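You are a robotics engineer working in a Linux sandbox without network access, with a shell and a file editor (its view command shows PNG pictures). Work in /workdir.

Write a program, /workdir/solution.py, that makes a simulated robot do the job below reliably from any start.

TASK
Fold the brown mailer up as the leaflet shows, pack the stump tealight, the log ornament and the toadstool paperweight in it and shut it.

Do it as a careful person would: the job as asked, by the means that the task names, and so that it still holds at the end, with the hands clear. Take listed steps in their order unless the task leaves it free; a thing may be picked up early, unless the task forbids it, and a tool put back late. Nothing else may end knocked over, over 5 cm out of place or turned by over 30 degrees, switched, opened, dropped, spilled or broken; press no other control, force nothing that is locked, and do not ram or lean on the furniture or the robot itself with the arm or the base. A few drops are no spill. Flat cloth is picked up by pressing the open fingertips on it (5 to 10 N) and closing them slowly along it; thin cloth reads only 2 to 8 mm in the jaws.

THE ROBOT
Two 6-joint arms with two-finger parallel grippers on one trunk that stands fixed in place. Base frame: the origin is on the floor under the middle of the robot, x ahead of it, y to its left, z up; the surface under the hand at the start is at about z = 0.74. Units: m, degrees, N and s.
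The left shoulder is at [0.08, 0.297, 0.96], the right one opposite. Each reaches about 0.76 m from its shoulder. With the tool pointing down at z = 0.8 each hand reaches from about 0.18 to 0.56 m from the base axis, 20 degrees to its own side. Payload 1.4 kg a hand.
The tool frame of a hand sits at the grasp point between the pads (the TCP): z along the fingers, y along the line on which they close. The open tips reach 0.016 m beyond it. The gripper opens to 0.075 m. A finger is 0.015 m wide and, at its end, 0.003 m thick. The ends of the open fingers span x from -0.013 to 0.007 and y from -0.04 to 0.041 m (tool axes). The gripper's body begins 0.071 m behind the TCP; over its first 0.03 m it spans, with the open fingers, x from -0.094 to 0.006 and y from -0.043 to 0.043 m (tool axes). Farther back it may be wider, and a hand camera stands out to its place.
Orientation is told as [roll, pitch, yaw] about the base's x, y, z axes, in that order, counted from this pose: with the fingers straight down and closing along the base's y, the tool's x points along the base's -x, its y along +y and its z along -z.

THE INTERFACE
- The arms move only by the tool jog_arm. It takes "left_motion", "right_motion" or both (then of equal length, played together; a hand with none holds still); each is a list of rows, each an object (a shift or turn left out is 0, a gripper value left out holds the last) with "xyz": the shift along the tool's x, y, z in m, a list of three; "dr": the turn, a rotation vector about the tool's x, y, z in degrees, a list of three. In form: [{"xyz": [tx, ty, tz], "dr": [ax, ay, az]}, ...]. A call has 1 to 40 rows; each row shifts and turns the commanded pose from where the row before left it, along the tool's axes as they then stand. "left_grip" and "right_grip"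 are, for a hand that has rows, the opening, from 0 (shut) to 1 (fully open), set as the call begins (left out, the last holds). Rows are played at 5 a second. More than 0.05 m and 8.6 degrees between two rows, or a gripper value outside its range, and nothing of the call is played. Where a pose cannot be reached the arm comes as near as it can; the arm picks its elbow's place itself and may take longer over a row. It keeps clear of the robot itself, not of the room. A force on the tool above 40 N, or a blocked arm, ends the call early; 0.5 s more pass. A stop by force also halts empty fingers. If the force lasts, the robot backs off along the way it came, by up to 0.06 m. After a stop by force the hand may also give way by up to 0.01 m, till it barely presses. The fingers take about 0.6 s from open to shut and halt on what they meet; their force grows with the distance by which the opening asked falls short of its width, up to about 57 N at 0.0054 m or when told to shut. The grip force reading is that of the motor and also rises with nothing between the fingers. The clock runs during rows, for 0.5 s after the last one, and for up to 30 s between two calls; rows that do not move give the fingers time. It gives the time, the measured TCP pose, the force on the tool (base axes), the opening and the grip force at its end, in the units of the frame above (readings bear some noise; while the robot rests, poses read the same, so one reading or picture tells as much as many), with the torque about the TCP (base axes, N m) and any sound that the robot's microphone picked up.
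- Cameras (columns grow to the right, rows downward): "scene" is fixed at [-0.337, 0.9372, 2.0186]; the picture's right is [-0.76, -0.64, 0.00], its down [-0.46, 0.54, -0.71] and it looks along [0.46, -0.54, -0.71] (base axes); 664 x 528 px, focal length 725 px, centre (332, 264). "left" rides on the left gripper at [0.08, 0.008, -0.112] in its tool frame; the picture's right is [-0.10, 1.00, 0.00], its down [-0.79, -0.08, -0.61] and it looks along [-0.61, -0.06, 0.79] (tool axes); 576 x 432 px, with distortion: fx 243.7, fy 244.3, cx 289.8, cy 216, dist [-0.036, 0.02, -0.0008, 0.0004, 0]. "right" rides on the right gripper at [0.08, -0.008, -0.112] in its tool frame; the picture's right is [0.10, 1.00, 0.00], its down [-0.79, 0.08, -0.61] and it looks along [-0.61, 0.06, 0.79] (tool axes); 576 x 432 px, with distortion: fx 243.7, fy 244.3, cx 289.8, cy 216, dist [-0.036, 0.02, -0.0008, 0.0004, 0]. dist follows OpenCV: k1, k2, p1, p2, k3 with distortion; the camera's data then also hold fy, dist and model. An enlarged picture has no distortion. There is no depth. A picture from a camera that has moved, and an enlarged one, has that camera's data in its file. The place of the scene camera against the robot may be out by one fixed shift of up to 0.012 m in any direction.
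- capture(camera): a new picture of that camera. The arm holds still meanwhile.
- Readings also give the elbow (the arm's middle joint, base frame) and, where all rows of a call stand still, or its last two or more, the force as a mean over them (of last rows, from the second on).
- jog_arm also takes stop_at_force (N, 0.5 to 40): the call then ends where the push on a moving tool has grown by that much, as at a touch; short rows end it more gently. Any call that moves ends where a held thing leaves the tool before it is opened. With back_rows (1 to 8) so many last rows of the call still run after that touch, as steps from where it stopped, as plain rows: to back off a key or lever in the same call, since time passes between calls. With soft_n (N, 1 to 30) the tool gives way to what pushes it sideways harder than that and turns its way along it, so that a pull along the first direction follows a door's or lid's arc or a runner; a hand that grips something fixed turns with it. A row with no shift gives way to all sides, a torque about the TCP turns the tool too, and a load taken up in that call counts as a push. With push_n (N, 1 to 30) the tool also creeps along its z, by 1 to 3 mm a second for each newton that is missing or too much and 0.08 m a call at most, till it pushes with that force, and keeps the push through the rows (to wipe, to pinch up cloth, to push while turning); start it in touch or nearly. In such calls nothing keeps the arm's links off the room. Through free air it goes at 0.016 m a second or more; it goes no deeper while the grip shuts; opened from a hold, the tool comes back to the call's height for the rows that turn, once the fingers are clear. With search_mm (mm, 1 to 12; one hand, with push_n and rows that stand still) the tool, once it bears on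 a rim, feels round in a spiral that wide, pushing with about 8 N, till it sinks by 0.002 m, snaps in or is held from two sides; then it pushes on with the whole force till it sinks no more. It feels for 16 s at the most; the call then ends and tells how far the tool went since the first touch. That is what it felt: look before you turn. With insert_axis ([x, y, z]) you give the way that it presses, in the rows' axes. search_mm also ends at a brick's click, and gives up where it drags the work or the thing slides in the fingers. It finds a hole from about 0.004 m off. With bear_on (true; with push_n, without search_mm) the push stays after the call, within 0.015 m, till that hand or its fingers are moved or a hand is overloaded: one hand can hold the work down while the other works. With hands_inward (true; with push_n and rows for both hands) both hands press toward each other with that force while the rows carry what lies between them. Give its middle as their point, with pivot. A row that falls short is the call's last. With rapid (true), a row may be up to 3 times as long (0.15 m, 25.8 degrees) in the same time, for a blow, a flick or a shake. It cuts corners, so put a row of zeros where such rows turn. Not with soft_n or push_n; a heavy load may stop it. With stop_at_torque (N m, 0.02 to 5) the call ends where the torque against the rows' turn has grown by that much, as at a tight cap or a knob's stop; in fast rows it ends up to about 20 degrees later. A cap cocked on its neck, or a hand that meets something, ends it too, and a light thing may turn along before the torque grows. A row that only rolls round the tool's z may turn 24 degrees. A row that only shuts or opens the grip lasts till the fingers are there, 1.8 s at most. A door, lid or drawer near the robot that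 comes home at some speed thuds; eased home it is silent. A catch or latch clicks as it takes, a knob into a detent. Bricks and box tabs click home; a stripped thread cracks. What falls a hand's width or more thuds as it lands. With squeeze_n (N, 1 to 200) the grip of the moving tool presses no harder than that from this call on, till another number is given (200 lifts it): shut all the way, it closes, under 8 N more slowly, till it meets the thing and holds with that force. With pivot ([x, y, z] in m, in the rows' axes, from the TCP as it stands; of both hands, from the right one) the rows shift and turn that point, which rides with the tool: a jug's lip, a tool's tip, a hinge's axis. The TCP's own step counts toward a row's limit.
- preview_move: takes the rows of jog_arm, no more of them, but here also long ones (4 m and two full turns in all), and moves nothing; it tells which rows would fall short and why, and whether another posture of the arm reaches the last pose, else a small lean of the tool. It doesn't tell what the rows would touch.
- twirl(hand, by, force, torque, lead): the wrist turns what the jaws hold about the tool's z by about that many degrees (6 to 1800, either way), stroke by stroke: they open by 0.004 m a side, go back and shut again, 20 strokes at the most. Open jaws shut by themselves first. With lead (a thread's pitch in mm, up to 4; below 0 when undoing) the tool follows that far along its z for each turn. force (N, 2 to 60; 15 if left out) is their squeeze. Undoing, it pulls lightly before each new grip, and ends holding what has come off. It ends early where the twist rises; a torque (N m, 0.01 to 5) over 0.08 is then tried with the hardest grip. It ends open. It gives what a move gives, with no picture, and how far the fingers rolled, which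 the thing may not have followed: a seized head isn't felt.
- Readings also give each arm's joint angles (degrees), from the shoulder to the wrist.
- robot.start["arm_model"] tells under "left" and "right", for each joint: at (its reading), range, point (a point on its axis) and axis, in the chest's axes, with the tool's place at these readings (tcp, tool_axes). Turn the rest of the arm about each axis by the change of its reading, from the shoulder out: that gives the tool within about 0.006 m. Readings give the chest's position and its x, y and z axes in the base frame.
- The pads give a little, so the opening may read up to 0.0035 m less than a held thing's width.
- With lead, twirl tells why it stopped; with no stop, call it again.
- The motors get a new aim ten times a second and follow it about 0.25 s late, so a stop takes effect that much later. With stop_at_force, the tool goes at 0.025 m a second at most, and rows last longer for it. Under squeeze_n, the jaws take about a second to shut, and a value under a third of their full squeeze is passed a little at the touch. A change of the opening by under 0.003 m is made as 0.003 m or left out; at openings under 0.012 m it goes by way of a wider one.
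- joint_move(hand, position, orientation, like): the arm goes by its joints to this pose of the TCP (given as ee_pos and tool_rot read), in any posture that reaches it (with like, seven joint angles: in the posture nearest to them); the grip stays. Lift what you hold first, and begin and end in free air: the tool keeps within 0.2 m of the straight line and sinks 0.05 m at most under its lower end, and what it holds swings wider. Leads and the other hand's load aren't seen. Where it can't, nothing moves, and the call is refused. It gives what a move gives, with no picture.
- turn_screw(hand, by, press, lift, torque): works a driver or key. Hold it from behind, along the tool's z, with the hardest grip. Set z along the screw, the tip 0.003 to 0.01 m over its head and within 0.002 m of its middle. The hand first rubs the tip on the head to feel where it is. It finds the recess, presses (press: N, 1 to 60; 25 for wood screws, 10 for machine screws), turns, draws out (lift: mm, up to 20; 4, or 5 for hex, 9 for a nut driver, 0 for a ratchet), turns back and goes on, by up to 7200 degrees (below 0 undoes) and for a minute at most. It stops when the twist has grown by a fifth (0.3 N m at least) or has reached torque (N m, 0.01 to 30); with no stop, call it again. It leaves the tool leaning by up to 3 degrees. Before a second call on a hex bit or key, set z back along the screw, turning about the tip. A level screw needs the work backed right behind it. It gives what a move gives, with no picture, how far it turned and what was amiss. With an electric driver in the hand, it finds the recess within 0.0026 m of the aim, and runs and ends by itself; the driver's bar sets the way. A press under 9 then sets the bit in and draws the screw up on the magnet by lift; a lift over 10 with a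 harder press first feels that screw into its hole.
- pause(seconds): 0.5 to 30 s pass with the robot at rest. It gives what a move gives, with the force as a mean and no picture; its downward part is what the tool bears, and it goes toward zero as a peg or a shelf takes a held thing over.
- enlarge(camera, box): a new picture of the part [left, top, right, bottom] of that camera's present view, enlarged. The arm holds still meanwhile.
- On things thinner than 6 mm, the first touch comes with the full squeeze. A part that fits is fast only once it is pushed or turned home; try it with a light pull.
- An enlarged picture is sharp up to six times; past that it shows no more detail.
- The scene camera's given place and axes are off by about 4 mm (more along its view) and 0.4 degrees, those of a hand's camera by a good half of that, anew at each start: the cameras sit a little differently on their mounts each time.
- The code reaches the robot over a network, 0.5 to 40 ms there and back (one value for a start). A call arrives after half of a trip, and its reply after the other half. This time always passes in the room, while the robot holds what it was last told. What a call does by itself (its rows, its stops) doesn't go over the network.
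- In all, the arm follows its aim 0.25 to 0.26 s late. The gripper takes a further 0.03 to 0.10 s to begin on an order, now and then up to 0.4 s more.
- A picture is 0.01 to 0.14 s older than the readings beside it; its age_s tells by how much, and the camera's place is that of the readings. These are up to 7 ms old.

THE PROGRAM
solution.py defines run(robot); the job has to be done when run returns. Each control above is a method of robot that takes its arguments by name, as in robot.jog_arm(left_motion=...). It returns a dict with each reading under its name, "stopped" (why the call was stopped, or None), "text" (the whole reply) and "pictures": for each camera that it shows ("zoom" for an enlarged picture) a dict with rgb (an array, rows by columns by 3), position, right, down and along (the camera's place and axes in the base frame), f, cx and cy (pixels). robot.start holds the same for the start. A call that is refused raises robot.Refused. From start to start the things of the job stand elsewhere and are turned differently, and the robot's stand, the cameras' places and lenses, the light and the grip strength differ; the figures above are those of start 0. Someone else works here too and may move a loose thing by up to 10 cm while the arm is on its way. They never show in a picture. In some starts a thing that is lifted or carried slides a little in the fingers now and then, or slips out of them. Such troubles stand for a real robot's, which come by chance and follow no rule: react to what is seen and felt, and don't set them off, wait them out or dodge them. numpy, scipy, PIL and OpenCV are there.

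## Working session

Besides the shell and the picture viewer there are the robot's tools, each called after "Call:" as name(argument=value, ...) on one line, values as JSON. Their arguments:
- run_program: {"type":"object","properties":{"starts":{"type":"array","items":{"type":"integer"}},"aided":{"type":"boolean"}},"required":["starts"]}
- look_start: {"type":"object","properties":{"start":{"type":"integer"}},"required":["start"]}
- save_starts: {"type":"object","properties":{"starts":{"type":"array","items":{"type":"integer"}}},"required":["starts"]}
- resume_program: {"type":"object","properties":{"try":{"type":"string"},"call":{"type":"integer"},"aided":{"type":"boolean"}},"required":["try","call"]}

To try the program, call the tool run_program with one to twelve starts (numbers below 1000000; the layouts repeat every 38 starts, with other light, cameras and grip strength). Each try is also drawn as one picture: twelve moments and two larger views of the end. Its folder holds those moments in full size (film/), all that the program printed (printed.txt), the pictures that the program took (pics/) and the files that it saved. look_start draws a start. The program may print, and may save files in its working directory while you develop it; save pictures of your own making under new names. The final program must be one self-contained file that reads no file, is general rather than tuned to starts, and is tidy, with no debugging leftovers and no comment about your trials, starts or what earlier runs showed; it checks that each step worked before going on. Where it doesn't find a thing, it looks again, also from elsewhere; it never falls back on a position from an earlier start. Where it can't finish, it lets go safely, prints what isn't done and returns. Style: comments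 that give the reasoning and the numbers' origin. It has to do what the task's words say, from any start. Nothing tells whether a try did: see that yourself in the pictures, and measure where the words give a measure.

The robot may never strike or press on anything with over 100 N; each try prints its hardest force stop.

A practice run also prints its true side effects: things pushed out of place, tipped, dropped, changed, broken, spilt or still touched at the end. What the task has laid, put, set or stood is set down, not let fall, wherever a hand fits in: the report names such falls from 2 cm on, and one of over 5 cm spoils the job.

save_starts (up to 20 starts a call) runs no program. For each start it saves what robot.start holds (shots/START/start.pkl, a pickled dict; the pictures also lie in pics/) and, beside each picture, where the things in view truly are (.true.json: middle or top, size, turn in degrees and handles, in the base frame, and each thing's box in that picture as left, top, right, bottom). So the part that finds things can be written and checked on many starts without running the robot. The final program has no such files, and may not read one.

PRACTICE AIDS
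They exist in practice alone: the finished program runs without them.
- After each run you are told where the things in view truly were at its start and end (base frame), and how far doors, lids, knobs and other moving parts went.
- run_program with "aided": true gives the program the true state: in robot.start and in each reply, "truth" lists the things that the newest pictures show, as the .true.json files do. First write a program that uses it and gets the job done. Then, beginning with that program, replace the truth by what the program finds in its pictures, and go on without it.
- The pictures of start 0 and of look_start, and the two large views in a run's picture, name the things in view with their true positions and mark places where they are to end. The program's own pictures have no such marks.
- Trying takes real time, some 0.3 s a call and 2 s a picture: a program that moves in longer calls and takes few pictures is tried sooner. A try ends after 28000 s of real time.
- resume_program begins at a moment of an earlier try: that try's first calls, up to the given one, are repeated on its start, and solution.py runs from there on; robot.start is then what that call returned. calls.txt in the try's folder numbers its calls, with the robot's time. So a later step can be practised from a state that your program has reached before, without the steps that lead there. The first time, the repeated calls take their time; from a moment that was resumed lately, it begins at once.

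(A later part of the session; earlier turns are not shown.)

```bash
cd /workdir && cat src/a_geom.py src/b_belief.py
```

```text
from contextlib import contextmanager, suppress
from functools import partial

import cv2
import numpy as np
from scipy.ndimage import gaussian_filter1d, map_coordinates
from scipy.spatial import cKDTree

# Lengths are in mm and angles in degrees everywhere but at the robot's interface.

# ------------------------------------------------------------------ rotations

UP = np.array([0., 0., 1.])
DOWNWARD = np.diag([-1., 1., -1.])      # the tool's axes at roll = pitch = yaw = 0


def turn(vector):
    """Rotation matrix of a rotation vector."""
    return cv2.Rodrigues(np.radians(np.asarray(vector, float)))[0]


def turn_vector(R):
    return np.degrees(cv2.Rodrigues(np.ascontiguousarray(R))[0][:, 0])


def rx(angle):
    return turn((angle, 0, 0))


def ry(angle):
    return turn((0, angle, 0))


def rz(angle):
    return turn((0, 0, angle))


def cos(angle):
    return np.cos(np.radians(angle))


def sin(angle):
    return np.sin(np.radians(angle))


def wrap(angle):
    return (angle + 180) % 360 - 180


def unit(v):
    return v / np.linalg.norm(v, axis=-1, keepdims=True)


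def cross(a, b):
    """np.cross for single vectors, without its overhead."""
    return np.array([a[1] * b[2] - a[2] * b[1], a[2] * b[0] - a[0] * b[2], a[0] * b[1] - a[1] * b[0]])


def attitude(yaw, lean=0, roll=0):
    """Tool axes. The fingers' fins point toward yaw and the camera sits opposite; lean
    swings the tips toward yaw, roll swings them toward yaw + 90."""
    return rz(yaw) @ rx(roll) @ ry(-lean) @ DOWNWARD


def blend(a, b, share):
    """The pose that lies this share of the way from a to b."""
    return a[0] + share * (b[0] - a[0]), a[1] @ turn(share * turn_vector(a[1].T @ b[1]))


# ------------------------------------------------------------------- the arms

HANDS = ('left', 'right')
SIDE = {'left': 1, 'right': -1}
# Link sizes and joint ranges are those of robot.start["arm_model"], the ranges less 2 degrees.
# The elbow is also kept bent: near full stretch it cannot follow its command.
WRIST = np.array([-44., 0., -166.3])    # where the last two axes meet, in the tool frame
UPPER_ARM, FOREARM, WRIST_LINK = 264., 252.3, 74.
JOINT_RANGE = np.array([[-145, 145], [-88, 118], [25, 175], [-88, 88], [-88, 88], [-118, 118]])


def joints(hand, p, R):
    """Angles, points and axes of the six joints for a tool pose; None if it is out of reach."""
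    wrist = p + R @ WRIST
    foot = np.array([60., 300. * SIDE[hand], 960.])
    swing = np.arctan2(wrist[1] - foot[1], wrist[0] - foot[0])
    out = np.array([np.cos(swing), np.sin(swing), 0.])
    across = np.array([-out[1], out[0], 0.])
    z = R[:, 2]
    link_pitch = np.arctan2(z @ out, z[2]) % (2 * np.pi)
    link = np.sin(link_pitch) * out + np.cos(link_pitch) * UP
    fifth = cross(link, across)
    shoulder, fourth = foot + 20 * out, wrist - WRIST_LINK * link
    span = fourth - shoulder
    length = np.linalg.norm(span)
    cosine = (UPPER_ARM ** 2 + length ** 2 - FOREARM ** 2) / (2 * UPPER_ARM * length)
    if abs(cosine) > 1:
        return None
    upper_pitch = np.arctan2(span @ out, span[2]) - np.arccos(cosine)
    elbow = shoulder + UPPER_ARM * (np.sin(upper_pitch) * out + np.cos(upper_pitch) * UP)
    fore = fourth - elbow
    fore_pitch = np.arctan2(fore @ out, fore[2]) % (2 * np.pi) + np.radians(13.76)   # the forearm's crank
    spin = np.arctan2(-R[:, 0] @ cross(z, fifth), -R[:, 0] @ fifth)
    angles = np.degrees([swing, upper_pitch, fore_pitch - upper_pitch, link_pitch - fore_pitch,
                         np.arcsin(np.clip(z @ across, -1, 1)), spin])
    return (angles, np.array([foot, shoulder, elbow, fourth, wrist, wrist]),
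            np.array([UP, across, across, across, fifth, z]))


def joint_margin(hand, p, R):
    """Degrees left to the nearest joint limit."""
    solution = joints(hand, p, R)
    if solution is None:
        return -99.
    return np.minimum(solution[0] - JOINT_RANGE[:, 0], JOINT_RANGE[:, 1] - solution[0]).min()


def block(x0, x1, y0, y1, z0, z1):
    return np.array([[x, y, z] for x in (x0, x1) for y in (y0, y1) for z in (z0, z1)], float)


def fingers(opening):
    """The fingers and their carrier as convex pieces in the tool frame."""
    def cut(side, z, x0, x1, thickness):
        return [[x, side * (opening / 2 + y), z] for x in (x0, x1) for y in (0, thickness)]
    pieces = [block(-94, 6, -43, 43, -92, -68)]
    for s in (1, -1):
        pieces.append(np.array(cut(s, 16, -7, 5, 2.5) + cut(s, -10, -28, 6, 7) + cut(s, -42, -58, 6, 19), float))
        pieces.append(np.array(cut(s, -42, -58, 6, 19) + cut(s, -58, -96, 6, 19) + cut(s, -68, -96, 6, 19), float))
    return pieces


def hand_points(opening):
    """Points all over the hand, its camera and its wrist in the tool frame."""
    pieces = fingers(opening) + [block(68, 105, -22, 22, -140, -100), block(-74, -14, -30, 30, -200, -92)]
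    return np.unique(np.concatenate([(piece[:, None] + piece[None]).reshape(-1, 3) / 2 for piece in pieces]), axis=0)


def off_chest(points):
    """Distance to the slab that carries the arms, as the scene camera shows it."""
    return np.linalg.norm(np.maximum(abs(points - (55, 0, 835)) - (122, 440, 30), 0), axis=-1).min()


# ----------------------------------------------------------------- the mailer

# The blank, measured on enlarged pictures of it lying flat. Its frame has the origin on the
# table under the middle of the base, u along the base's length and v toward the lid.
TABLE = 740.
CARD = 3.


def cut_blank():
    """name: (parent panel, a point of the crease, its axis, outline), parents first."""
    def symmetric(half):
        return half + [(-u, v) for u, v in half][::-1]
    ear = [(89.8, 56.5), (137, 56.5), (141, 60.5), (141, 95.5), (116, 110.5), (89.8, 110.5)]
    wing = [(82.2, 116), (90, 116), (98, 119.5), (106, 125), (119, 139), (133, 160), (133, 194), (82.2, 211)]
    outer = [(93.3, -55.3), (152.3, -55.3), (152.3, 55.3), (93.3, 55.3)]
    top = [(152.3, -52), (159, -51.5), (159, 51.5), (152.3, 52)]
    inner = [(159, -51.5), (217.5, -48.8), (217.5, 48.8), (159, 51.5)]
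    tuck = [(78, 218), (78, 249), (76.3, 257.4), (71.6, 264.6), (64.4, 269.3), (56, 271)]
    front = [(3.5, -103.5), (8, -107), (10, -113), (91.3, -113), (91.3, -54)]
    # The base has no crease of its own; its angle tells how far it is tipped up about the back one.
    panels = {'base': (None, (0, 54), (-1, 0), symmetric([(93.3, -54), (93.3, 54)])),
              'front': ('base', (0, -54), (-1, 0), symmetric(front)),
              'back': ('base', (0, 54), (1, 0), symmetric([(91.3, 54), (91.3, 113)])),
              'lid': ('back', (0, 113), (1, 0), symmetric([(82.5, 113), (82.5, 218)])),
              'tuck': ('lid', (0, 218), (1, 0), symmetric(tuck))}
    for end, s in (('+', 1), ('-', -1)):
        for name, parent, crease, outline, flip in (
                ('front ear', 'front', 89.8, ear, -1), ('back ear', 'back', 89.8, ear, 1),
                ('wing', 'lid', 82.2, wing, 1), ('outer', 'base', 93.3, outer, 1),
                ('top', 'outer' + end, 152.3, top, 1), ('inner', 'top' + end, 159, inner, 1)):
            panels[name + end] = (parent, (s * crease, 0), (0, -s), [(s * u, flip * v) for u, v in outline][::s * flip])
    return {name: (parent, np.array([*point, 0.]), np.array([*axis, 0.]), np.array(outline, float))
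            for name, (parent, point, axis, outline) in panels.items()}


PANELS = cut_blank()
CREASES = list(PANELS)
SLOTS = [np.array([(u - 2.2, v - 11), (u - 2.2, v + 11), (u + 2.2, v + 11), (u + 2.2, v - 11)])
         for u in (-87.3, 87.3) for v in (-28.5, 28.5)]


def fold(angles):
    """Per panel the (R, t) that carries a point of the flat blank's mid-plane into the mailer's frame."""
    placed = {}
    for name, (parent, point, axis, _) in PANELS.items():
        (R, t), Q = placed.get(parent, (np.eye(3), UP * CARD / 2)), turn(axis * angles.get(name, 0))
        placed[name] = R @ Q, R @ (point - Q @ point) + t
    return placed


def within(outline, points):
    a, b = outline[None], np.roll(outline, -1, 0)[None]
    x, y = points[:, :1], points[:, 1:2]
    with np.errstate(divide='ignore', invalid='ignore'):
        left_of = x < a[..., 0] + (y - a[..., 1]) * (b[..., 0] - a[..., 0]) / (b[..., 1] - a[..., 1])
    return (((a[..., 1] > y) != (b[..., 1] > y)) & left_of).sum(1) % 2 == 1


def rim(outline, step=4.):
    """Points along an anticlockwise outline, and the outward normal at each."""
    points, normals = [], []
    for a, b in zip(outline, np.roll(outline, -1, 0)):
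        count = max(1, round(np.linalg.norm(b - a) / step))
        points += [a + (b - a) * (i + .5) / count for i in range(count)]
        normals += [unit(b - a) @ [[0, -1], [1, 0]]] * count
    return np.array(points), np.array(normals)


def cut_edges():
    """Per panel, points on its cut edges with their outward normals."""
    edges = {}
    for name, (*_, outline) in PANELS.items():
        points, normals = rim(outline)
        cut = ~np.any([within(other[3], points + .6 * normals) for other in PANELS.values()], 0)
        if name.startswith('inner'):        # the tabs stand out of this edge
            cut &= ~((abs(points[:, 0]) > 217) & (abs(abs(points[:, 1]) - 29) < 12))
        parts = [(points[cut], normals[cut])] + [rim(slot) for slot in SLOTS if name == 'base']
        edges[name] = tuple(np.pad(np.concatenate(part), ((0, 0), (0, 1))) for part in zip(*parts))
    return edges


def face_points(outline, step=10):
    """Points all over a panel."""
    grid = np.stack(np.meshgrid(*map(np.arange, outline.min(0), outline.max(0), (step, step))), -1).reshape(-1, 2)
    return np.pad(np.r_[rim(outline, step)[0], grid[within(outline, grid)]], ((0, 0), (0, 1)))


EDGES = cut_edges()
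FACES = {name: face_points(outline) for name, (*_, outline) in PANELS.items()}


# ------------------------------------------------------------ the three things

def rings(*sections):
    """Points round the z axis, for each (radius, height)."""
    return np.array([[r * cos(a), r * sin(a), z] for r, z in sections for a in range(0, 360, 20)])


# Convex shapes as measured in the pictures, standing on z = 0. The log lies along x.
LOG, STUMP, TOADSTOOL = 'log ornament', 'stump tealight', 'toadstool paperweight'
SHAPES = {LOG: rings((10.3, -35), (10.3, 35)) @ ry(90) + 10 * UP,
          STUMP: rings((25.5, 0), (23, 20)),
          TOADSTOOL: rings((20, 0), (23, 6), (19, 14), (9, 20))}


# ------------------------------------------------- what is known of the errors

def tool_reading(reply, hand):
    roll, pitch, yaw = reply[hand + '_tool_rot']
    return np.array(reply[hand + '_ee_pos']) * 1000, rz(yaw) @ ry(pitch) @ rx(roll) @ DOWNWARD


def hinge_twist(point, axis):
    """(w, v) such that a point X moves by w x X + v for each degree about this axis."""
    return np.radians(np.r_[axis, cross(point, axis)])


class Belief:
    """A Gaussian over the arms' and cameras' errors, the mailer's place and its crease angles.

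    The hands lie several degrees off their readings, mostly through offsets of the joints and
    flex under the arm's weight. Every picture of the mailer, whose shape is known, measures that."""

    def __init__(self):
        terms = [('scene', 0, [5, 5, 7, .5, .5, .5]),           # shift and turn, as the cameras are specified
                 ('jitter', 0, [1] * 6),                        # what is left over, anew for each picture
                 ('mailer', 0, [300, 300, 180]),
                 ('creases', 0, [.2] * len(CREASES))]
        for hand in HANDS:
            terms += [(hand + ' offset', 0, [3] * 6),
                      (hand + ' flex', [0, .05, 0, .55, .75, 2], [.01, .1, .1, .3, .3, 1]),     # degrees per N m
                      (hand + ' foot', [0, 0, 0, 0, -.6, 0], [9, 7, 5, .4, .4, .01]),
                      (hand + ' mount', 0, [1.5, 1.5, 2.5, .2, .2, .2])]
        self.at, means, spreads = {}, [], []
        for name, mean, spread in terms:
            self.at[name] = slice(len(means), len(means) + len(spread))
            means += list(np.broadcast_to(mean, len(spread)))
            spreads += spread
        self.x, self.P = np.array(means, float), np.diag(np.square(spreads))

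    def index(self, crease):
        return self.at['creases'].start + CREASES.index(crease)

    def reset(self, where, mean, spread):
        """Forget these terms and start them anew."""
        where = np.atleast_1d(np.arange(len(self.x))[where])
        self.P[where, :] = self.P[:, where] = 0
        self.x[where], self.P[where, where] = mean, np.square(spread)

    def loosen(self, where, spread):
        where = np.atleast_1d(np.arange(len(self.x))[where])
        self.P[where, where] += np.square(spread)

    def angles(self, x=None):
        return dict(zip(CREASES, (self.x if x is None else x)[self.at['creases']]))

    def frame(self, x=None):
        """The mailer's (R, t) in the base frame."""
        cx, cy, yaw = (self.x if x is None else x)[self.at['mailer']]
        return rz(yaw), np.array([cx, cy, TABLE])

    def arm_error(self, hand, p, R, x):
        """The rigid motion (Q, t) from the read to the true hand, and its twists by the terms."""
        twists = np.zeros((len(x), 6))
        solution = joints(hand, p, R)
        if solution is None:
            return np.eye(3), np.zeros(3), twists
        _, points, axes = solution
        # The links' weights in N, where they act, and the last joint that carries each.
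        weights = ((14.4, points[1:3].mean(0), 1), (9.6, points[2:4].mean(0), 2), (4.6, points[3:5].mean(0), 3),
                   (3.9, points[4], 4), (7.4, p + R @ [-40, 0, -100], 5))
        foot = x[self.at[hand + ' foot']]
        Q = turn(foot[3:])
        t = points[0] - Q @ points[0] + foot[:3]
        twists[self.at[hand + ' foot']] = np.r_[np.eye(6)[3:], [hinge_twist(points[0], a) for a in np.eye(3)]]
        for j, (offset, flex) in enumerate(zip(x[self.at[hand + ' offset']], x[self.at[hand + ' flex']])):
            torque = sum(-w * cross(c - points[j], UP) @ axes[j] for w, c, last in weights if last >= j) / 1000
            twist = hinge_twist(Q @ points[j] + t, Q @ axes[j])
            twists[self.at[hand + ' offset'].start + j] = twist
            twists[self.at[hand + ' flex'].start + j] = twist * torque
            step = turn(axes[j] * (offset + flex * torque))
            Q, t = Q @ step, t + Q @ (points[j] - step @ points[j])
        return Q, t, twists

    def true_pose(self, hand, p, R):
        Q, t, _ = self.arm_error(hand, p, R, self.x)
        return Q @ p + t, Q @ R

    def read_pose(self, hand, p, R):
        """The reading at which the hand truly has this pose."""
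        guess = p, R
        for _ in range(4):
            Q, t, _ = self.arm_error(hand, *guess, self.x)
            guess = Q.T @ (p - t), Q.T @ R
        return guess

    def camera(self, view, x):
        """The true place and axes of a view's camera, and their twists by the terms."""
        if view.name == 'scene':
            Q, t, twists = np.eye(3), np.zeros(3), np.zeros((len(x), 6))
        else:
            Q, t, twists = self.arm_error(view.name, *view.tool, x)
        c, R = Q @ view.position + t, Q @ view.axes
        for term in ('scene' if view.name == 'scene' else view.name + ' mount', 'jitter'):
            error = x[self.at[term]]
            c, R = c + R @ error[:3], R @ turn(error[3:])
            twists[self.at[term]] = np.r_[np.c_[np.zeros((3, 3)), R.T], [hinge_twist(c, a) for a in R.T]]
        return c, R, twists

    def panels(self, x):
        """Per panel its (R, t) in the base frame and its twists by the terms."""
        M, origin = self.frame(x)
        slide = np.zeros((len(x), 6))
        slide[self.at['mailer']] = [*np.eye(6)[3:5], hinge_twist(origin, UP)]
        placed = {}
        for name, (R, t) in fold(self.angles(x)).items():
            R, t = M @ R, M @ t + origin
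            parent, point, axis, _ = PANELS[name]
            twists = (placed[parent][2] if parent else slide).copy()
            twists[self.index(name)] = hinge_twist(R @ point + t, R @ axis)
            placed[name] = R, t, twists
        return placed
```

```bash
cd /workdir && cat src/g_fold.py
```

```text
# --------------------------------------------------------------------- folding

PAD = np.array([0, 12.5, 17.5])         # the inner corner of the outer fingertip, with the fingers 25 mm open
HEEL = np.array([4, 0, 16.5])           # the tips' edge on the camera's side
BAR = np.array([6, 0, -67.5])           # where the fingers' carrier bridges the gap between them
TCP = np.zeros(3)
END = {'left': '-', 'right': '+'}       # the box's end on each hand's side while the lid is at the far side


def toward(angle):
    return np.array([cos(angle), sin(angle)])


def upright(angle):
    """(ahead, up) along a panel that has turned by angle from upright toward the robot."""
    return np.array([-sin(angle), cos(angle)])


class Folder(Porter):
    """The moves of the folding. Each begins and ends with the hands clear of the card.

    A crease springs back to about half of the largest angle that it has been bent to, so every
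    one that has to stand by itself is bent nearly flat first."""

    def __init__(self, robot):
        super().__init__(robot)
        self.lid_hand = self.front_hand = self.clamped = None

    def sideways(self):
        return abs(wrap(self.mailer[2] + 90)) > 45

    def over_lid(self, hand):
        """The way in over the standing lid while that is on the hand's side. Only a leaning hand gets this high."""
        return [self.at(hand, 0, 190, 245, 0, 25, 35), self.at(hand, 20, -25, 245, 0, 35, 20), self.at(hand, 10, -30, 170, -10, 25, 0)]

    def stand_by(self, *hands):
        """Up, then aside, with the cameras on the mailer."""
        origin = np.r_[self.mailer[:2].clip((370, -60), (470, 60)), TABLE]
        out = 250 if self.sideways() or self.angle('back') < 45 else 200
        paths = {}
        for hand in hands or HANDS:
            pose = self.goal[hand]
            paths[hand] = [lifted(pose, max(0, TABLE + 100 - pose[0][2]))]
            if hand == self.lid_hand and self.sideways() and self.angle('back') > 45 and self.spot(hand)[1] < 60:
                paths[hand] = self.over_lid(hand)[::-1]
            R = attitude(-50 * SIDE[hand], 10)
            paths[hand].append((origin + (-40, out * SIDE[hand], 150) - R @ TIP, R))
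        self.move(paths)

    def withdraw(self):
        """After a move that went wrong: take the loads off, let go and get clear."""
        steps = (self.settle,
                 lambda: self.move({}, grip={hand: min(75, self.opening(hand) + 20) for hand in HANDS}, rest=3),
                 lambda: self.move({hand: [(p - 30 * R[:, 2], R)] for hand, (p, R) in self.goal.items()}, step=15),
                 self.stand_by, self.settle)
        for step in steps:
            with suppress(Missed):
                step()

    # ----------------------------------------------------------- moving the card

    def route(self, target):
        """Places (x, y, yaw) from where the mailer is to target, 20 mm or 6 degrees apart, clear of the leaflet."""
        start = self.mailer
        count = int(max(np.linalg.norm(target[:2] - start[:2]) / 20, abs(target[2] - start[2]) / 6)) + 1
        route = np.linspace(start, target, count + 1)
        for place in route[1:-1]:
            points = card_points(place, self.belief.angles())
            place[0] -= max(0, (points[:, 0] + 20 - self.rear_at(points[:, 1])).max())
        return route

    @staticmethod
    def dragging(hand, point, force=np.zeros(3)):
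        R = attitude(0, 15, -25 * SIDE[hand])
        return pressing(hand, (point - R @ TIP, R), TIP, force)

    def drag_paths(self, route):
        """For each hand the path of a spot on the card, such that both can follow the route farthest."""
        spots = np.array([(u, v, CARD) for u in (-60, 0, 60) for v in (-85, 0, 85, 165, 240)]
                         + [(s * u, v, CARD) for s in (1, -1) for u, v in ((122, 0), (188, 0), (112, 82), (112, -82))], float)
        paths = np.stack([laid(spots, place) for place in route], 1)
        # The spots must be over the table, 240 mm out so that the camera clears the chest, and 70 mm
        # apart sideways so that the wrists clear each other.
        room = {hand: np.array([[min(joint_margin(hand, *self.dragging(hand, p)), p[0] - 240, self.inside_table(p) - 20)
                                 for p in path] for path in paths]) for hand in HANDS}
        best = (0, None)
        for i, left in enumerate(paths):
            for j, right in enumerate(paths):
                slack = np.min([room['left'][i], room['right'][j], left[:, 1] - right[:, 1] - 70], 0)
                count = np.argmin(np.r_[slack > 5, False])
                apart = np.linalg.norm(spots[i] - spots[j])
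                if count > 1 and apart > 160:
                    score = count + min(slack[:count].min(), 30) / 60 + min(apart, 280) / 600
                    if score > best[0]:
                        best = score, {'left': left[:count], 'right': right[:count]}
        if best[1] is None:
            raise Failed('reach the mailer with both hands')
        return best[1]

    def slide_blank(self, target):
        """Pressed fingertips grip the card better than the table does, so it follows them."""
        route = self.route(target)
        paths = self.drag_paths(route)

        def both(index, heights, load=0):
            return {hand: [self.dragging(hand, path[index] + z * UP, -load * UP) for z in heights] for hand, path in paths.items()}
        self.move(both(0, (80, 14)), grip={hand: 0 for hand in HANDS})
        self.move(both(0, (2,)), step=6)
        self.move(both(0, (2,), 4), step=6)
        self.move({hand: [self.dragging(hand, p, 4 * (.5 * unit(p - before) - UP)) for before, p in zip(path, path[1:])]
                   for hand, path in paths.items()}, step=20, rest=1)
        self.move(both(-1, (8, 90)))
        self.belief.reset(self.belief.at['mailer'], route[len(paths['left']) - 1], [15, 15, 8])

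    def shift_box(self, target):
        """Take the standing front wall between the fingers and move the box by it."""
        hand = self.lid_hand if self.sideways() else 'left' if target[1] + self.mailer[1] > 0 else 'right'
        R, route = attitude(90 - 90 * SIDE[hand], 15), self.route(target)

        def grip(place, v=-54, z=30):
            return laid(np.array([30 * SIDE[hand], v, z]), place) - rz(place[2]) @ R @ TIP, rz(place[2]) @ R
        above = -54 - 50 * cos(self.angle('front'))
        way = self.over_lid(hand) if self.sideways() else [grip(route[0], above, 130)]
        self.move({hand: way + [grip(route[0], above, 80)]}, grip={hand: 40})
        self.move({hand: [grip(route[0], above), grip(route[0])]}, step=15)
        self.pinch(hand, 30, 1, 5)
        self.move({hand: [grip(place, z=36) for place in route] + [grip(target)]}, step=25, swing=6)
        self.move({}, grip={hand: 30}, rest=2)
        self.belief.reset(self.belief.at['mailer'], target, [8, 8, 3])
        self.move({hand: [grip(target, z=100)]})

    # ---------------------------------------------------- the front and back walls

    def on_arc(self, hand, ahead, crease, angle, radius, roll, tip=TIP, gap=0, along=0, across=0):
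        """A pose at a panel that stands at angle on a crease, which runs ahead at out = crease. The tip
        is radius from the crease and gap under the panel; it pushes along the panel and across it."""
        out, z = (crease, CARD / 2) + radius * toward(angle) + gap * toward(angle - 90)
        return self.at(hand, ahead, out, z, 0, 0, roll, tip, (0, *(across * toward(angle + 90) - along * toward(angle))))

    def catch_edge(self, hand, ahead, edge, push):
        """Press a pad against the cut edge of card that lies flat. No finger gets under it, but the
        pad's friction takes it up."""
        def pad(out, z, inward=0, down=0):
            return self.at(hand, ahead, out, z, 0, 0, 20, PAD, (0, -inward, -down))
        self.move({hand: [pad(edge + 15, 100), pad(edge + 20, 50), pad(edge + 7, 12)]}, grip={hand: 25}, squeeze_n=40)
        self.move({hand: [pad(edge + 7, 1, 0, 2)]}, step=5)
        self.move({hand: [pad(edge, 1, *force) for force in ((3, 4), (6, 4), (push, 3), (push, 1))]}, step=8)

    def start_walls(self, attempt):
        """Bend the back and the front crease enough for a finger to get under the lid and the front wall.

        The front wall is too short to be raised by its edge against its crease. So the base is tipped
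        up with it, about the back crease, until the fingers can take the wall by its faces."""
        holder, hand, lane, push = self.lid_hand, self.front_hand, -28, 10 + 2 * attempt      # beside the thumb notch

        def anchor(out, z, force=None):
            return self.at(holder, lane, out, z, 90, 30, force=force)

        def by_edge(angle, radius=165, roll=20, along=0, across=0):
            return self.on_arc(hand, lane, -54, angle, radius, roll, PAD, 0, along, across)

        def by_faces(crease, angle, radius):
            return self.on_arc(hand, lane, crease, angle, radius, 62, TCP)
        self.move({holder: [anchor(72, 90), anchor(72, 14)]}, grip={holder: 60})
        self.move({holder: [anchor(72, 3), anchor(72, 5, (0, -5, -22))]}, step=7, swing=3)
        self.measure(('base', 'back'), hands=[hand])
        if self.angle('base') < 8:
            self.catch_edge(hand, lane, 112, push)
            self.move({hand: [by_edge(a, along=push, across=min(1.5, a / 6)) for a in (1, 4, 10, 20, 32, 45, 56)]}, step=45)
            self.move({hand: [by_edge(45, along=5), by_edge(35, along=3), by_edge(27), by_edge(27, 190, 30)]}, step=20)
            self.expect({'base': 13, 'back': 13})
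            self.measure(('base', 'back'), hands=[hand])
            if self.angle('base') < 7:
                raise Missed
        tilt = self.angle('base') + self.angle('front') * 45 / 153
        self.move({hand: [by_faces(-54, tilt, 205)]}, grip={hand: 40})
        self.move({hand: [by_faces(-54, tilt, 153)]}, step=20)
        self.pinch(hand, 30, 1, 5)
        self.move({holder: [anchor(72, 12), anchor(97, 90)]})
        self.move({hand: [self.at(hand, lane, *((54, CARD / 2) + 45 * toward(a)), 0, 0, 90 - a, TCP, (0, 0, -4))
                          for a in (30, 40, 52)]}, step=10)
        self.move({hand: [by_faces(54, 28, 45)]}, step=10)
        self.move({}, grip={hand: 25}, rest=2)
        self.move({hand: [by_faces(54, 28, 95)]})
        self.expect({'front': 21, 'base': self.angle('back') / 2})

    def overbend(self, hand, lane, radius, roll, far_enough):
        """Press a wall on, nearly down to the base, and let it come back. From 135 degrees on its ears
        bear on the side flaps and bend back, which is why the force has to grow."""
        for force in (7, 10, 13, 15, 17, 19, 21, 23):
            self.move({hand: [self.on_arc(hand, lane, 54, min(117 + 3.3 * force, 168), radius, roll, gap=3, across=force)]}, step=10)
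            _, out, z = self.spot(hand)
            if np.degrees(np.arctan2(z - CARD / 2, out - 54)) > far_enough:
                break
        self.move({hand: [self.on_arc(hand, lane, 54, a, 45, 45, gap=3) for a in (145, 125, 105, 85, 70)]}, step=15)

    def back_wall(self, _):
        """Scoop up the lid by its far end, then slide down it to the back wall."""
        holder, hand = self.front_hand, self.lid_hand

        def hold(out, z, roll=54, force=None):
            return self.at(holder, 0, out, z, 0, 0, roll, force=force)
        self.move({holder: [hold(120, 90, 45), hold(32, 70), hold(32, 18)]}, grip={holder: 0})
        self.move({holder: [hold(32, 3), hold(32, 5, force=(0, -1, -22))]}, step=7, swing=3)
        self.move({hand: [self.at(hand, 0, out, z, 0, 0, 45) for out, z in ((310, 110), (295, 25), (250, 12))]}, grip={hand: 0})
        spiral = ((15, 195), (30, 195), (45, 195), (60, 195), (75, 190), (85, 150), (90, 100), (92, 45))
        self.move({hand: [self.on_arc(hand, 0, 54, a, r, 45, gap=3, across=150 / r) for a, r in spiral]}, step=25)
        self.move({hand: [self.on_arc(hand, 0, 54, a, 42, 45, gap=3, across=4.5) for a in (105, 125)]}, step=12)
        self.overbend(hand, 0, 46, 35, 155.5)
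        self.move({hand: [self.at(hand, 0, 140, 60, 0, 0, 45), self.at(hand, 0, 200, 100, 0, 0, 45)]}, step=25)
        self.expect({'back': 88, 'back ear+': -35, 'back ear-': -35})
        self.expect({'base': 0}, .2)
        self.move({holder: [hold(30, 12, 50), hold(100, 60, 48)]})

    def front_wall(self, _):
        holder, hand, lane = self.lid_hand, self.front_hand, 60      # the hands pass each other

        def hold(out, z, force=None):
            return self.at(holder, -10, out, z, -25, 22, 0, force=force)
        self.move({holder: self.over_lid(holder) + [hold(-25, 35), hold(24, 18)],
                   hand: [self.at(hand, lane, 150, 60, 0, 0, 48)]}, grip={holder: 0, hand: 0})
        self.move({holder: [hold(24, 3), hold(24, 5, (0, -1, -22))]}, step=7, swing=3)
        self.move({hand: [self.at(hand, lane, 125, 10, 0, 0, 48), self.at(hand, lane, 99, 7, 0, 0, 48)]}, step=20)
        arc = ((15, 42), (30, 44), (45, 48), (60, 52), (75, 54), (90, 54), (110, 52), (125, 50))
        self.move({hand: [self.on_arc(hand, lane, 54, a, r, 55, gap=3, across=4.5) for a, r in arc]}, step=12)
        self.overbend(hand, lane, 48, 52, 149)
        self.move({hand: [self.at(hand, lane, 140, 80, 0, 0, 40), self.at(hand, 0, 230, 140, 0, 10, 30)]}, step=25)
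        self.expect({'front': 83, 'front ear+': -28, 'front ear-': -28})
        self.move({holder: [hold(22, 20), hold(-15, 80)]})

    # --------------------------------------------------- the ears and the side walls

    @contextmanager
    def base_held(self, hand):
        """Press the shut fingertips on the base, between the walls."""
        def hold(z, force=None):
            return self.at(hand, -8, 40, z, 0, 30, 12, force=force)
        self.move({hand: [self.at(hand, -15, 150, 150, 5, 25, 12), hold(110), hold(18)]}, grip={hand: 0})
        self.move({hand: [hold(4), hold(6, (0, 0, -22))]}, step=12, swing=3)
        yield
        self.move({hand: [hold(10)]}, step=20)
        self.move({hand: [self.at(hand, -12, 42, 100, 0, 30, 12), self.at(hand, -25, 170, 135, 0, 25, 15)]})

    def ear(self, hand, wall):
        """Sweep an ear round until it nearly lies on its wall."""
        crease, sign = wall + ' ear' + END[hand], 1 if wall == 'back' else -1
        # Yaw, lean and roll along the sweep that keep the fins off the walls.
        attitudes = {'back': ((0, 0, 0, 0, 0), (5, 5, 25, 40, 45), (45, 50, 45, 38, 33)),
                     'front': ((0, 0, -25, -30, -35), (5, 5, 0, -10, -15), (45, 50, 48, 45, 42))}[wall]

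        def pose(angle, force=0, radius=40, above=0, lean=0, gap=6):
            # The push also brings the wall more upright for a while.
            stand = min(90, self.angle(wall) + np.interp(angle, (0, 20, 70, 110), (0, 12, 8, 0)))

            def off_wall(out, up, inward):
                return np.array([sign * (up * cos(stand) - inward * sin(stand)), out, up * sin(stand) + inward * cos(stand)])
            push = off_wall(-sin(angle), 0, cos(angle))
            spot = (sign * 54, 89.8, CARD / 2 + above) + off_wall(radius * cos(angle), 17, radius * sin(angle)) - gap * push
            turned = [np.interp(angle, (0, 45, 90, 130, 165), values) for values in attitudes]
            return self.at(hand, *spot, *np.add(turned, (0, lean, 0)), force=force * push)
        start, gap = min(self.angle(crease), 0), 20 if wall == 'back' else 38
        self.move({hand: [pose(start, 0, 75, 70, 20 * (sign > 0), gap), pose(start, 0, 60, 25, 0, gap), pose(start, 0, 42, 10, 0, gap)]},
                  grip={hand: 0})
        self.move({hand: [pose(angle, 2.5) for angle in (start, 5, 20, 40, 60, 80)]}, step=12)
        # The back wall gives way by more than the front one, as its lid pulls it outward.
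        self.move({hand: [pose(angle, 2.5) for angle in (100, 120, 140, 155, 165)] + [pose(172, 4)] * (sign > 0)}, step=12)
        self.move({hand: [pose(angle) for angle in (140, 110, 80, 60)] + [pose(60, 0, 60, 60, 10, 25)]}, step=15)
        self.expect({crease: 86, wall: self.angle(wall) - 8})

    def ears(self, hand, _):
        with self.base_held(OTHER[hand]):
            for wall in ('back', 'front'):          # the other way round, the hand would open the front ear again
                if self.angle(wall + ' ear' + END[hand]) < EAR_IN:
                    self.ear(hand, wall)

    def on_side(self, hand, outer, inner, roll, tip=TIP, force=0, gap=3, radius=40):
        """A pose under the inner wall, with the outer wall at its angle and the inner wall turned on by inner."""
        out, z = ((93.3, CARD / 2) + 59 * toward(outer) + 6.7 * toward(outer + .6 * inner)
                  + radius * toward(outer + inner) - gap * toward(outer + inner + 90))
        return self.at(hand, 0, out, z, 0, min(30, outer / 2.5), roll, tip, (0, *(force * toward(outer + inner + 90))))

    def side_angles(self, hand):
        """The outer wall's angle, and by how much the inner wall is turned on from it."""
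        return self.angle('outer' + END[hand]), self.angle('top' + END[hand]) + self.angle('inner' + END[hand])

    def raise_side(self, hand, attempt):
        """Bend the inner wall up by its edge, get under it and bring the outer wall upright against the ears."""
        end, push = END[hand], 11 + attempt

        def pad(out, z, roll=20, inward=0):
            return self.at(hand, 0, out, z, 0, 0, roll, PAD, (0, -inward, 0))
        with self.base_held(OTHER[hand]):
            if sum(self.side_angles(hand)) < 15:
                self.catch_edge(hand, 0, 216.5, push)
                arc = ((2, 1), (8, 1), (20, 1), (35, .9), (48, .7), (60, .55), (70, .45))
                self.move({hand: [pad(154 + 61 * cos(a), CARD / 2 + 60 * sin(a), 20, share * push) for a, share in arc]}, step=20)
                self.move({hand: [pad(195, 50), pad(225, 55), pad(250, 85, 30)]}, step=20)
                self.expect({'top' + end: 5, 'inner' + end: 23}, 3)
                self.measure('inner' + end, hands=[hand])
            if sum(self.side_angles(hand)) >= 15:
                self.move({hand: [self.at(hand, 0, out, z, 0, 0, 50) for out, z in ((255, 70), (245, 20), (200, 10))]},
                          grip={hand: 0}, step=20)
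                arc = ((0, 25, 38), (4, 45, 27), (15, 55, 25), (30, 55, 25), (45, 55, 25), (60, 55, 25), (75, 52, 25), (92, 48, 25))
                self.move({hand: [self.on_side(hand, outer, inner, 50, force=1.5, radius=radius) for outer, inner, radius in arc]}, step=15)
                self.move({hand: [self.on_side(hand, outer, 25, 50, radius=30) for outer in (80, 60, 45, 35)]
                           + [self.at(hand, 0, 220, 70, 0, 15, 55), self.at(hand, -20, 225, 140, 0, 15, 30)]}, step=25)
                self.expect({'outer' + end: 38})

    @contextmanager
    def front_clamped(self, hand):
        """Grip the front wall and press the box down by it. This also keeps that wall upright."""
        def grip(z, ahead=-54, out=45):
            return self.at(hand, ahead, out, z, 90, 35, 0)
        above = -54 - 40 * cos(self.angle('front'))
        self.move({hand: [self.at(hand, above, 150, 125, 70, 25, 0), grip(95, above, 60)]}, grip={hand: 40})
        self.move({hand: [grip(27, above), grip(27)]}, step=25)
        self.pinch(hand, 45, 1, 5)
        self.expect({'front': 90}, 2)
        self.clamped = hand, grip(27)
        self.brace(0, 18)
        yield
        self.brace(0, 0)
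        self.move({}, grip={hand: 30}, rest=2)
        self.move({hand: [grip(95, out=60), self.at(hand, -50, 170, 140, 70, 20, 0)]})

    def brace(self, inward, down):
        hand, pose = self.clamped
        self.move({hand: [pressing(hand, pose, TIP, self.bench()[0] @ (0, -SIDE[hand] * inward, -down))]}, step=15, swing=4)

    def straighten_back(self, hand):
        """Draw the back wall upright by its wing. While it leans, its ear's corner stands under the side wall's top."""
        def pose(ahead, out, z=108):
            return self.at(hand, ahead, out, z, 0, 20, 45)
        self.move({hand: [pose(20, 190, 135), pose(130, 175, 115), pose(130, 105)]}, grip={hand: 0})
        self.move({hand: [pose(46, 105)]}, step=15)
        self.move({hand: [pose(85, 105), pose(85, 175, 125), pose(20, 190, 135)]}, step=25)
        self.expect({'back': 87})

    def crease_top(self, hand):
        """Bend the narrow top of the side wall over with a flat finger. Left to itself the next crease
        gives first, and the tabs then never reach their slots."""
        outer, inner = self.side_angles(hand)

        def press(out, z, inward=0, down=0):
            return self.at(hand, 0, out, z, 0, 30, 55, force=(0, -inward, -down))
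        self.move({hand: [self.at(hand, 0, 225, 115, 0, 15, 50), self.on_side(hand, outer, inner, 55, gap=25, radius=22),
                          self.on_side(hand, outer, inner, 55, gap=6, radius=18)]}, grip={hand: 0})
        self.move({hand: [self.on_side(hand, angle, inner + more, 55, force=force, radius=18)
                          for angle, more, force in ((55, 3, 1), (72, 6, 2), (90, 12, 3))]}, step=15)
        for stage in ((77, 76, 4, 4), (73, 68, 5, 9), (70, 60, 4, 15), (70, 57, 3, 22)):
            self.move({hand: [press(*stage)]}, step=15)
        self.move({hand: [press(72, 68), press(100, 85), press(160, 85), self.at(hand, 0, 215, 100, 0, 15, 55)]}, step=25)

    def roll_side(self, hand):
        """Roll the inner wall down with one finger and squeeze it against the outer one. Its tabs then ride
        on the base; the hand leans so far that the bar behind its fingers can press them into their slots."""
        def astride(z, down=0):
            return self.at(hand, -39, 87, z, 0, 52, -10, BAR, (0, 0, -down))
        finger, clicks = np.array([0, -29, 17.5]), self.clicks
        self.move({hand: [self.at(hand, 0, 225, 110, 0, 15, 55), self.on_side(hand, 44, 70, 50, finger, gap=30)]}, grip={hand: 58})
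        roll = ((44, 70, 50, 0), (70, 75, 42, 1), (90, 82, 28, 2), (90, 100, 10, 3), (90, 115, 0, 3), (90, 130, 0, 3), (90, 145, 0, 3))
        self.move({hand: [self.on_side(hand, outer, inner, turned, finger, force) for outer, inner, turned, force in roll]}, step=12)
        self.move({hand: [astride(73), astride(63)]}, grip={hand: 40}, step=12)
        self.move({hand: [astride(63, 8)]}, step=12)
        self.pinch(hand, 25, 6, 25, rest=10)
        for squeeze, down in ((15, 22), (8, 28)):
            self.move({hand: [astride(62, down)]}, grip={hand: 0}, step=10, rest=2, squeeze_n=squeeze)
            if self.clicks > clicks:
                break
        self.move({hand: [astride(63, 6)]}, step=15)
        self.move({}, grip={hand: 30}, rest=2)
        self.move({hand: [astride(63, 20)]}, step=12)
        self.move({hand: [astride(66), astride(135), self.at(hand, -40, 190, 140, 30, 20, 10)]}, step=25)

    def lock_side(self, hand, _):
        end, clicks = END[hand], self.clicks
        with self.front_clamped(OTHER[hand]):
            if self.angle('back') < 85:
                self.straighten_back(hand)
            self.crease_top(hand)
            self.roll_side(hand)
        if self.clicks > clicks:
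            self.expect({panel + end: 90 for panel in ('outer', 'top', 'inner', 'front ear', 'back ear')} | {'back': 88}, 2)
        else:
            self.expect({'outer' + end: 48, 'top' + end: 45, 'inner' + end: 45})

    # -------------------------------------------------------------------- the lid

    def hinge(self):
        """(ahead, z) of the lid's crease."""
        return (54, CARD / 2) + 59 * toward(self.angle('back'))

    def wing(self, hand, _):
        """Sweep a wing round with one finger, then pinch it flat on the lid."""
        lid, finger = self.hinge()[0] + 1, np.array([0, -30.5, 16])

        def sweep(angle, gap=3, radius=36):
            return self.at(hand, lid - radius * sin(angle) + gap * cos(angle), 82.2 + radius * cos(angle) + gap * sin(angle),
                           102, 90, 68, 0, finger)

        def astride(out):
            return self.at(hand, lid - 2, out, 102, 90, 68, 0)
        with self.front_clamped(OTHER[hand]):
            self.move({hand: [self.at(hand, 20, 210, 125, 80, 50, 0), sweep(0, 22, 90), sweep(0, 22)]}, grip={hand: 58})
            for angle in (15, 45, 75, 105, 128):
                self.steer(hand, sweep(angle), finger, (-3 * cos(angle), -3 * sin(angle), 0), 5, step=14)
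            self.relax(hand)
            self.move({hand: [astride(52)]}, step=10)
            self.move({}, grip={hand: 0}, rest=9, squeeze_n=15)
            self.expect({'wing' + END[hand]: 93 if 4.5 < self.opening(hand) < 9 else 45})
            self.move({}, grip={hand: 58}, rest=2)
            self.move({hand: [astride(75), astride(150), self.at(hand, -20, 200, 135, 70, 35, 0)]}, step=20)

    @contextmanager
    def pinned(self, hand):
        """Press on the top of a side wall, where the lid does not come down."""
        def pin(z, force=None):
            return self.at(hand, 0, 91, z, 0, 20, 42, force=force)
        self.move({hand: [self.at(hand, -10, 165, 130, 0, 20, 42), pin(82)]}, grip={hand: 0})
        self.steer(hand, pin(68), TIP, (0, 0, 0), 2, step=10)
        self.move({hand: [pin(61), pin(63, (0, 0, -22))]}, step=7, swing=3)
        yield
        self.relax(hand)
        self.move({hand: [pin(66)]}, step=12)
        self.move({hand: [self.at(hand, -10, 130, 105, 0, 20, 42)]})

    def crease_tuck(self, hand):
        """Grip the tuck flap and bend it to 130 degrees. The wrist turns only so far, so the lid leans back meanwhile."""
        def grip(lid, tuck, radius=29, out=-20):
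            ahead, z = self.hinge() + 105 * upright(lid) + radius * upright(lid + tuck)
            return self.at(hand, ahead, out, z, 90, 40, -(lid + tuck))

        def back(lid):      # what the lid's crease asks for
            return np.array([3.7 * cos(lid), 0, 3.7 * sin(lid)])
        lid, tuck = self.angle('lid'), self.angle('tuck')
        self.move({hand: [self.at(hand, 30, 190, 215, 85, 50, 0), self.at(hand, self.hinge()[0], 90, 225, 90, 45, 0), grip(lid, tuck, 60)]},
                  grip={hand: 45})
        self.move({hand: [grip(lid, tuck)]}, step=15)
        self.pinch(hand, 40, 1, 5)
        self.move({hand: [pressing(hand, grip(lid, tuck), TIP, self.bench()[0] @ back(lid))
                          for lid, tuck in ((-3, 22), (-12, 52), (-25, 85), (-36, 110))]}, step=15)
        self.steer(hand, grip(-47, 131), TIP, back(-47), 4, step=12)
        self.relax(hand)
        self.move({hand: [grip(-33, 100), grip(-18, 72)]}, step=15)
        self.move({}, grip={hand: 30}, rest=2)
        self.expect({'lid': -18, 'tuck': 67})
        self.move({hand: [grip(-18, 70, 72, 10), self.at(hand, 40, 25, 220, 90, 50, -25)]}, step=25)

    def lower_lid(self, hand):
        """Push the lid over from behind, so that it comes to rest about a third shut."""
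        def on_lid(lid, lever, gap=3, moment=0):
            ahead, z = self.hinge() + lever * upright(lid) + gap * upright(lid - 90)
            push = moment / lever * upright(lid + 90)
            return self.at(hand, ahead, 8, z, 90, 48, 0, HEEL, (push[0], 0, push[1]))
        self.move({hand: [self.at(hand, 115, 20, 200, 90, 58, 0), self.at(hand, 118, 12, 135, 90, 50, 0)]}, grip={hand: 0})
        self.move({hand: [on_lid(lid, lever, 4, 300) for lid, lever in ((-20, 75), (-5, 75), (10, 75), (25, 72), (42, 68), (54, 65))]}, step=15)
        self.steer(hand, on_lid(65, 65), HEEL, np.insert(3.4 * upright(155), 1, 0), 3, step=10)
        self.relax(hand)
        self.move({hand: [on_lid(lid, 65) for lid in (55, 40, 25)] + [self.at(hand, 20, 10, 170, 90, 48, 0)]}, step=15)
        self.expect({'lid': 33})

    def tuck_in(self, hand):
        """With one finger on the lid and one on the tuck flap, fold the flap well under, turn the two
        about the lid's crease till the flap is behind the front wall, and press the lid home."""
        def astride(lid, tuck, on_tuck, on_lid, above=0):
            ridge = self.hinge() + 105 * upright(lid)
            near = ridge + on_tuck * upright(lid + tuck) + 2 * upright(lid + tuck - 90)
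            far = ridge - on_lid * upright(lid) + 2.5 * upright(lid - 90)
            (ahead, z), span = (near + far) / 2, far - near
            return self.at(hand, ahead, 8, z + above, 90, 48, -np.degrees(np.arctan2(span[1], span[0])), HEEL), np.linalg.norm(span)

        def press(lid, tilt, force=None, gap=2.5):
            ahead, z = self.hinge() + 50 * upright(lid) + gap * upright(lid - 90)
            return self.at(hand, ahead, 8, z, 90, 48, -tilt, HEEL + (0, 35, 0), force)
        self.move({hand: [astride(self.angle('lid'), 67, 42, 42, above)[0] for above in (35, 4)]}, grip={hand: 72}, step=20)
        for *stage, ahead, down in ((48, 67, 43, 41, -1, 2), (48, 85, 43, 45, 0, 2), (48, 102, 42, 50, 1, 2),
                                    (49, 118, 40, 55, 1, 2), (59, 118, 40, 55, 0, 3), (70, 118, 40, 55, 0, 3)):
            pose, opening = astride(*stage)
            self.steer(hand, pose, HEEL, (ahead, 0, -down), 2.5, reach=15, grip={hand: opening}, step=8)
        self.relax(hand)
        self.move({hand: [press(lid, tilt, (-1, 0, -down)) for lid, tilt, down in ((72, 20, 6), (75, 5, 6), (82, 0, 8), (90, 0, 12))]},
                  grip={hand: 70}, step=6, swing=6)
        self.expect({'lid': 90, 'tuck': 90}, 3)
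        self.move({hand: [press(90, 0, gap=3), press(90, 0, gap=25), self.at(hand, -20, 190, 150, 60, 30, 0)]}, step=15, rest=10)

    def shut(self, _):
        with self.pinned('left'):
            if self.angle('tuck') < 50:
                self.crease_tuck('right')
            if self.angle('lid') < 25:
                self.lower_lid('right')
            self.tuck_in('right')
```

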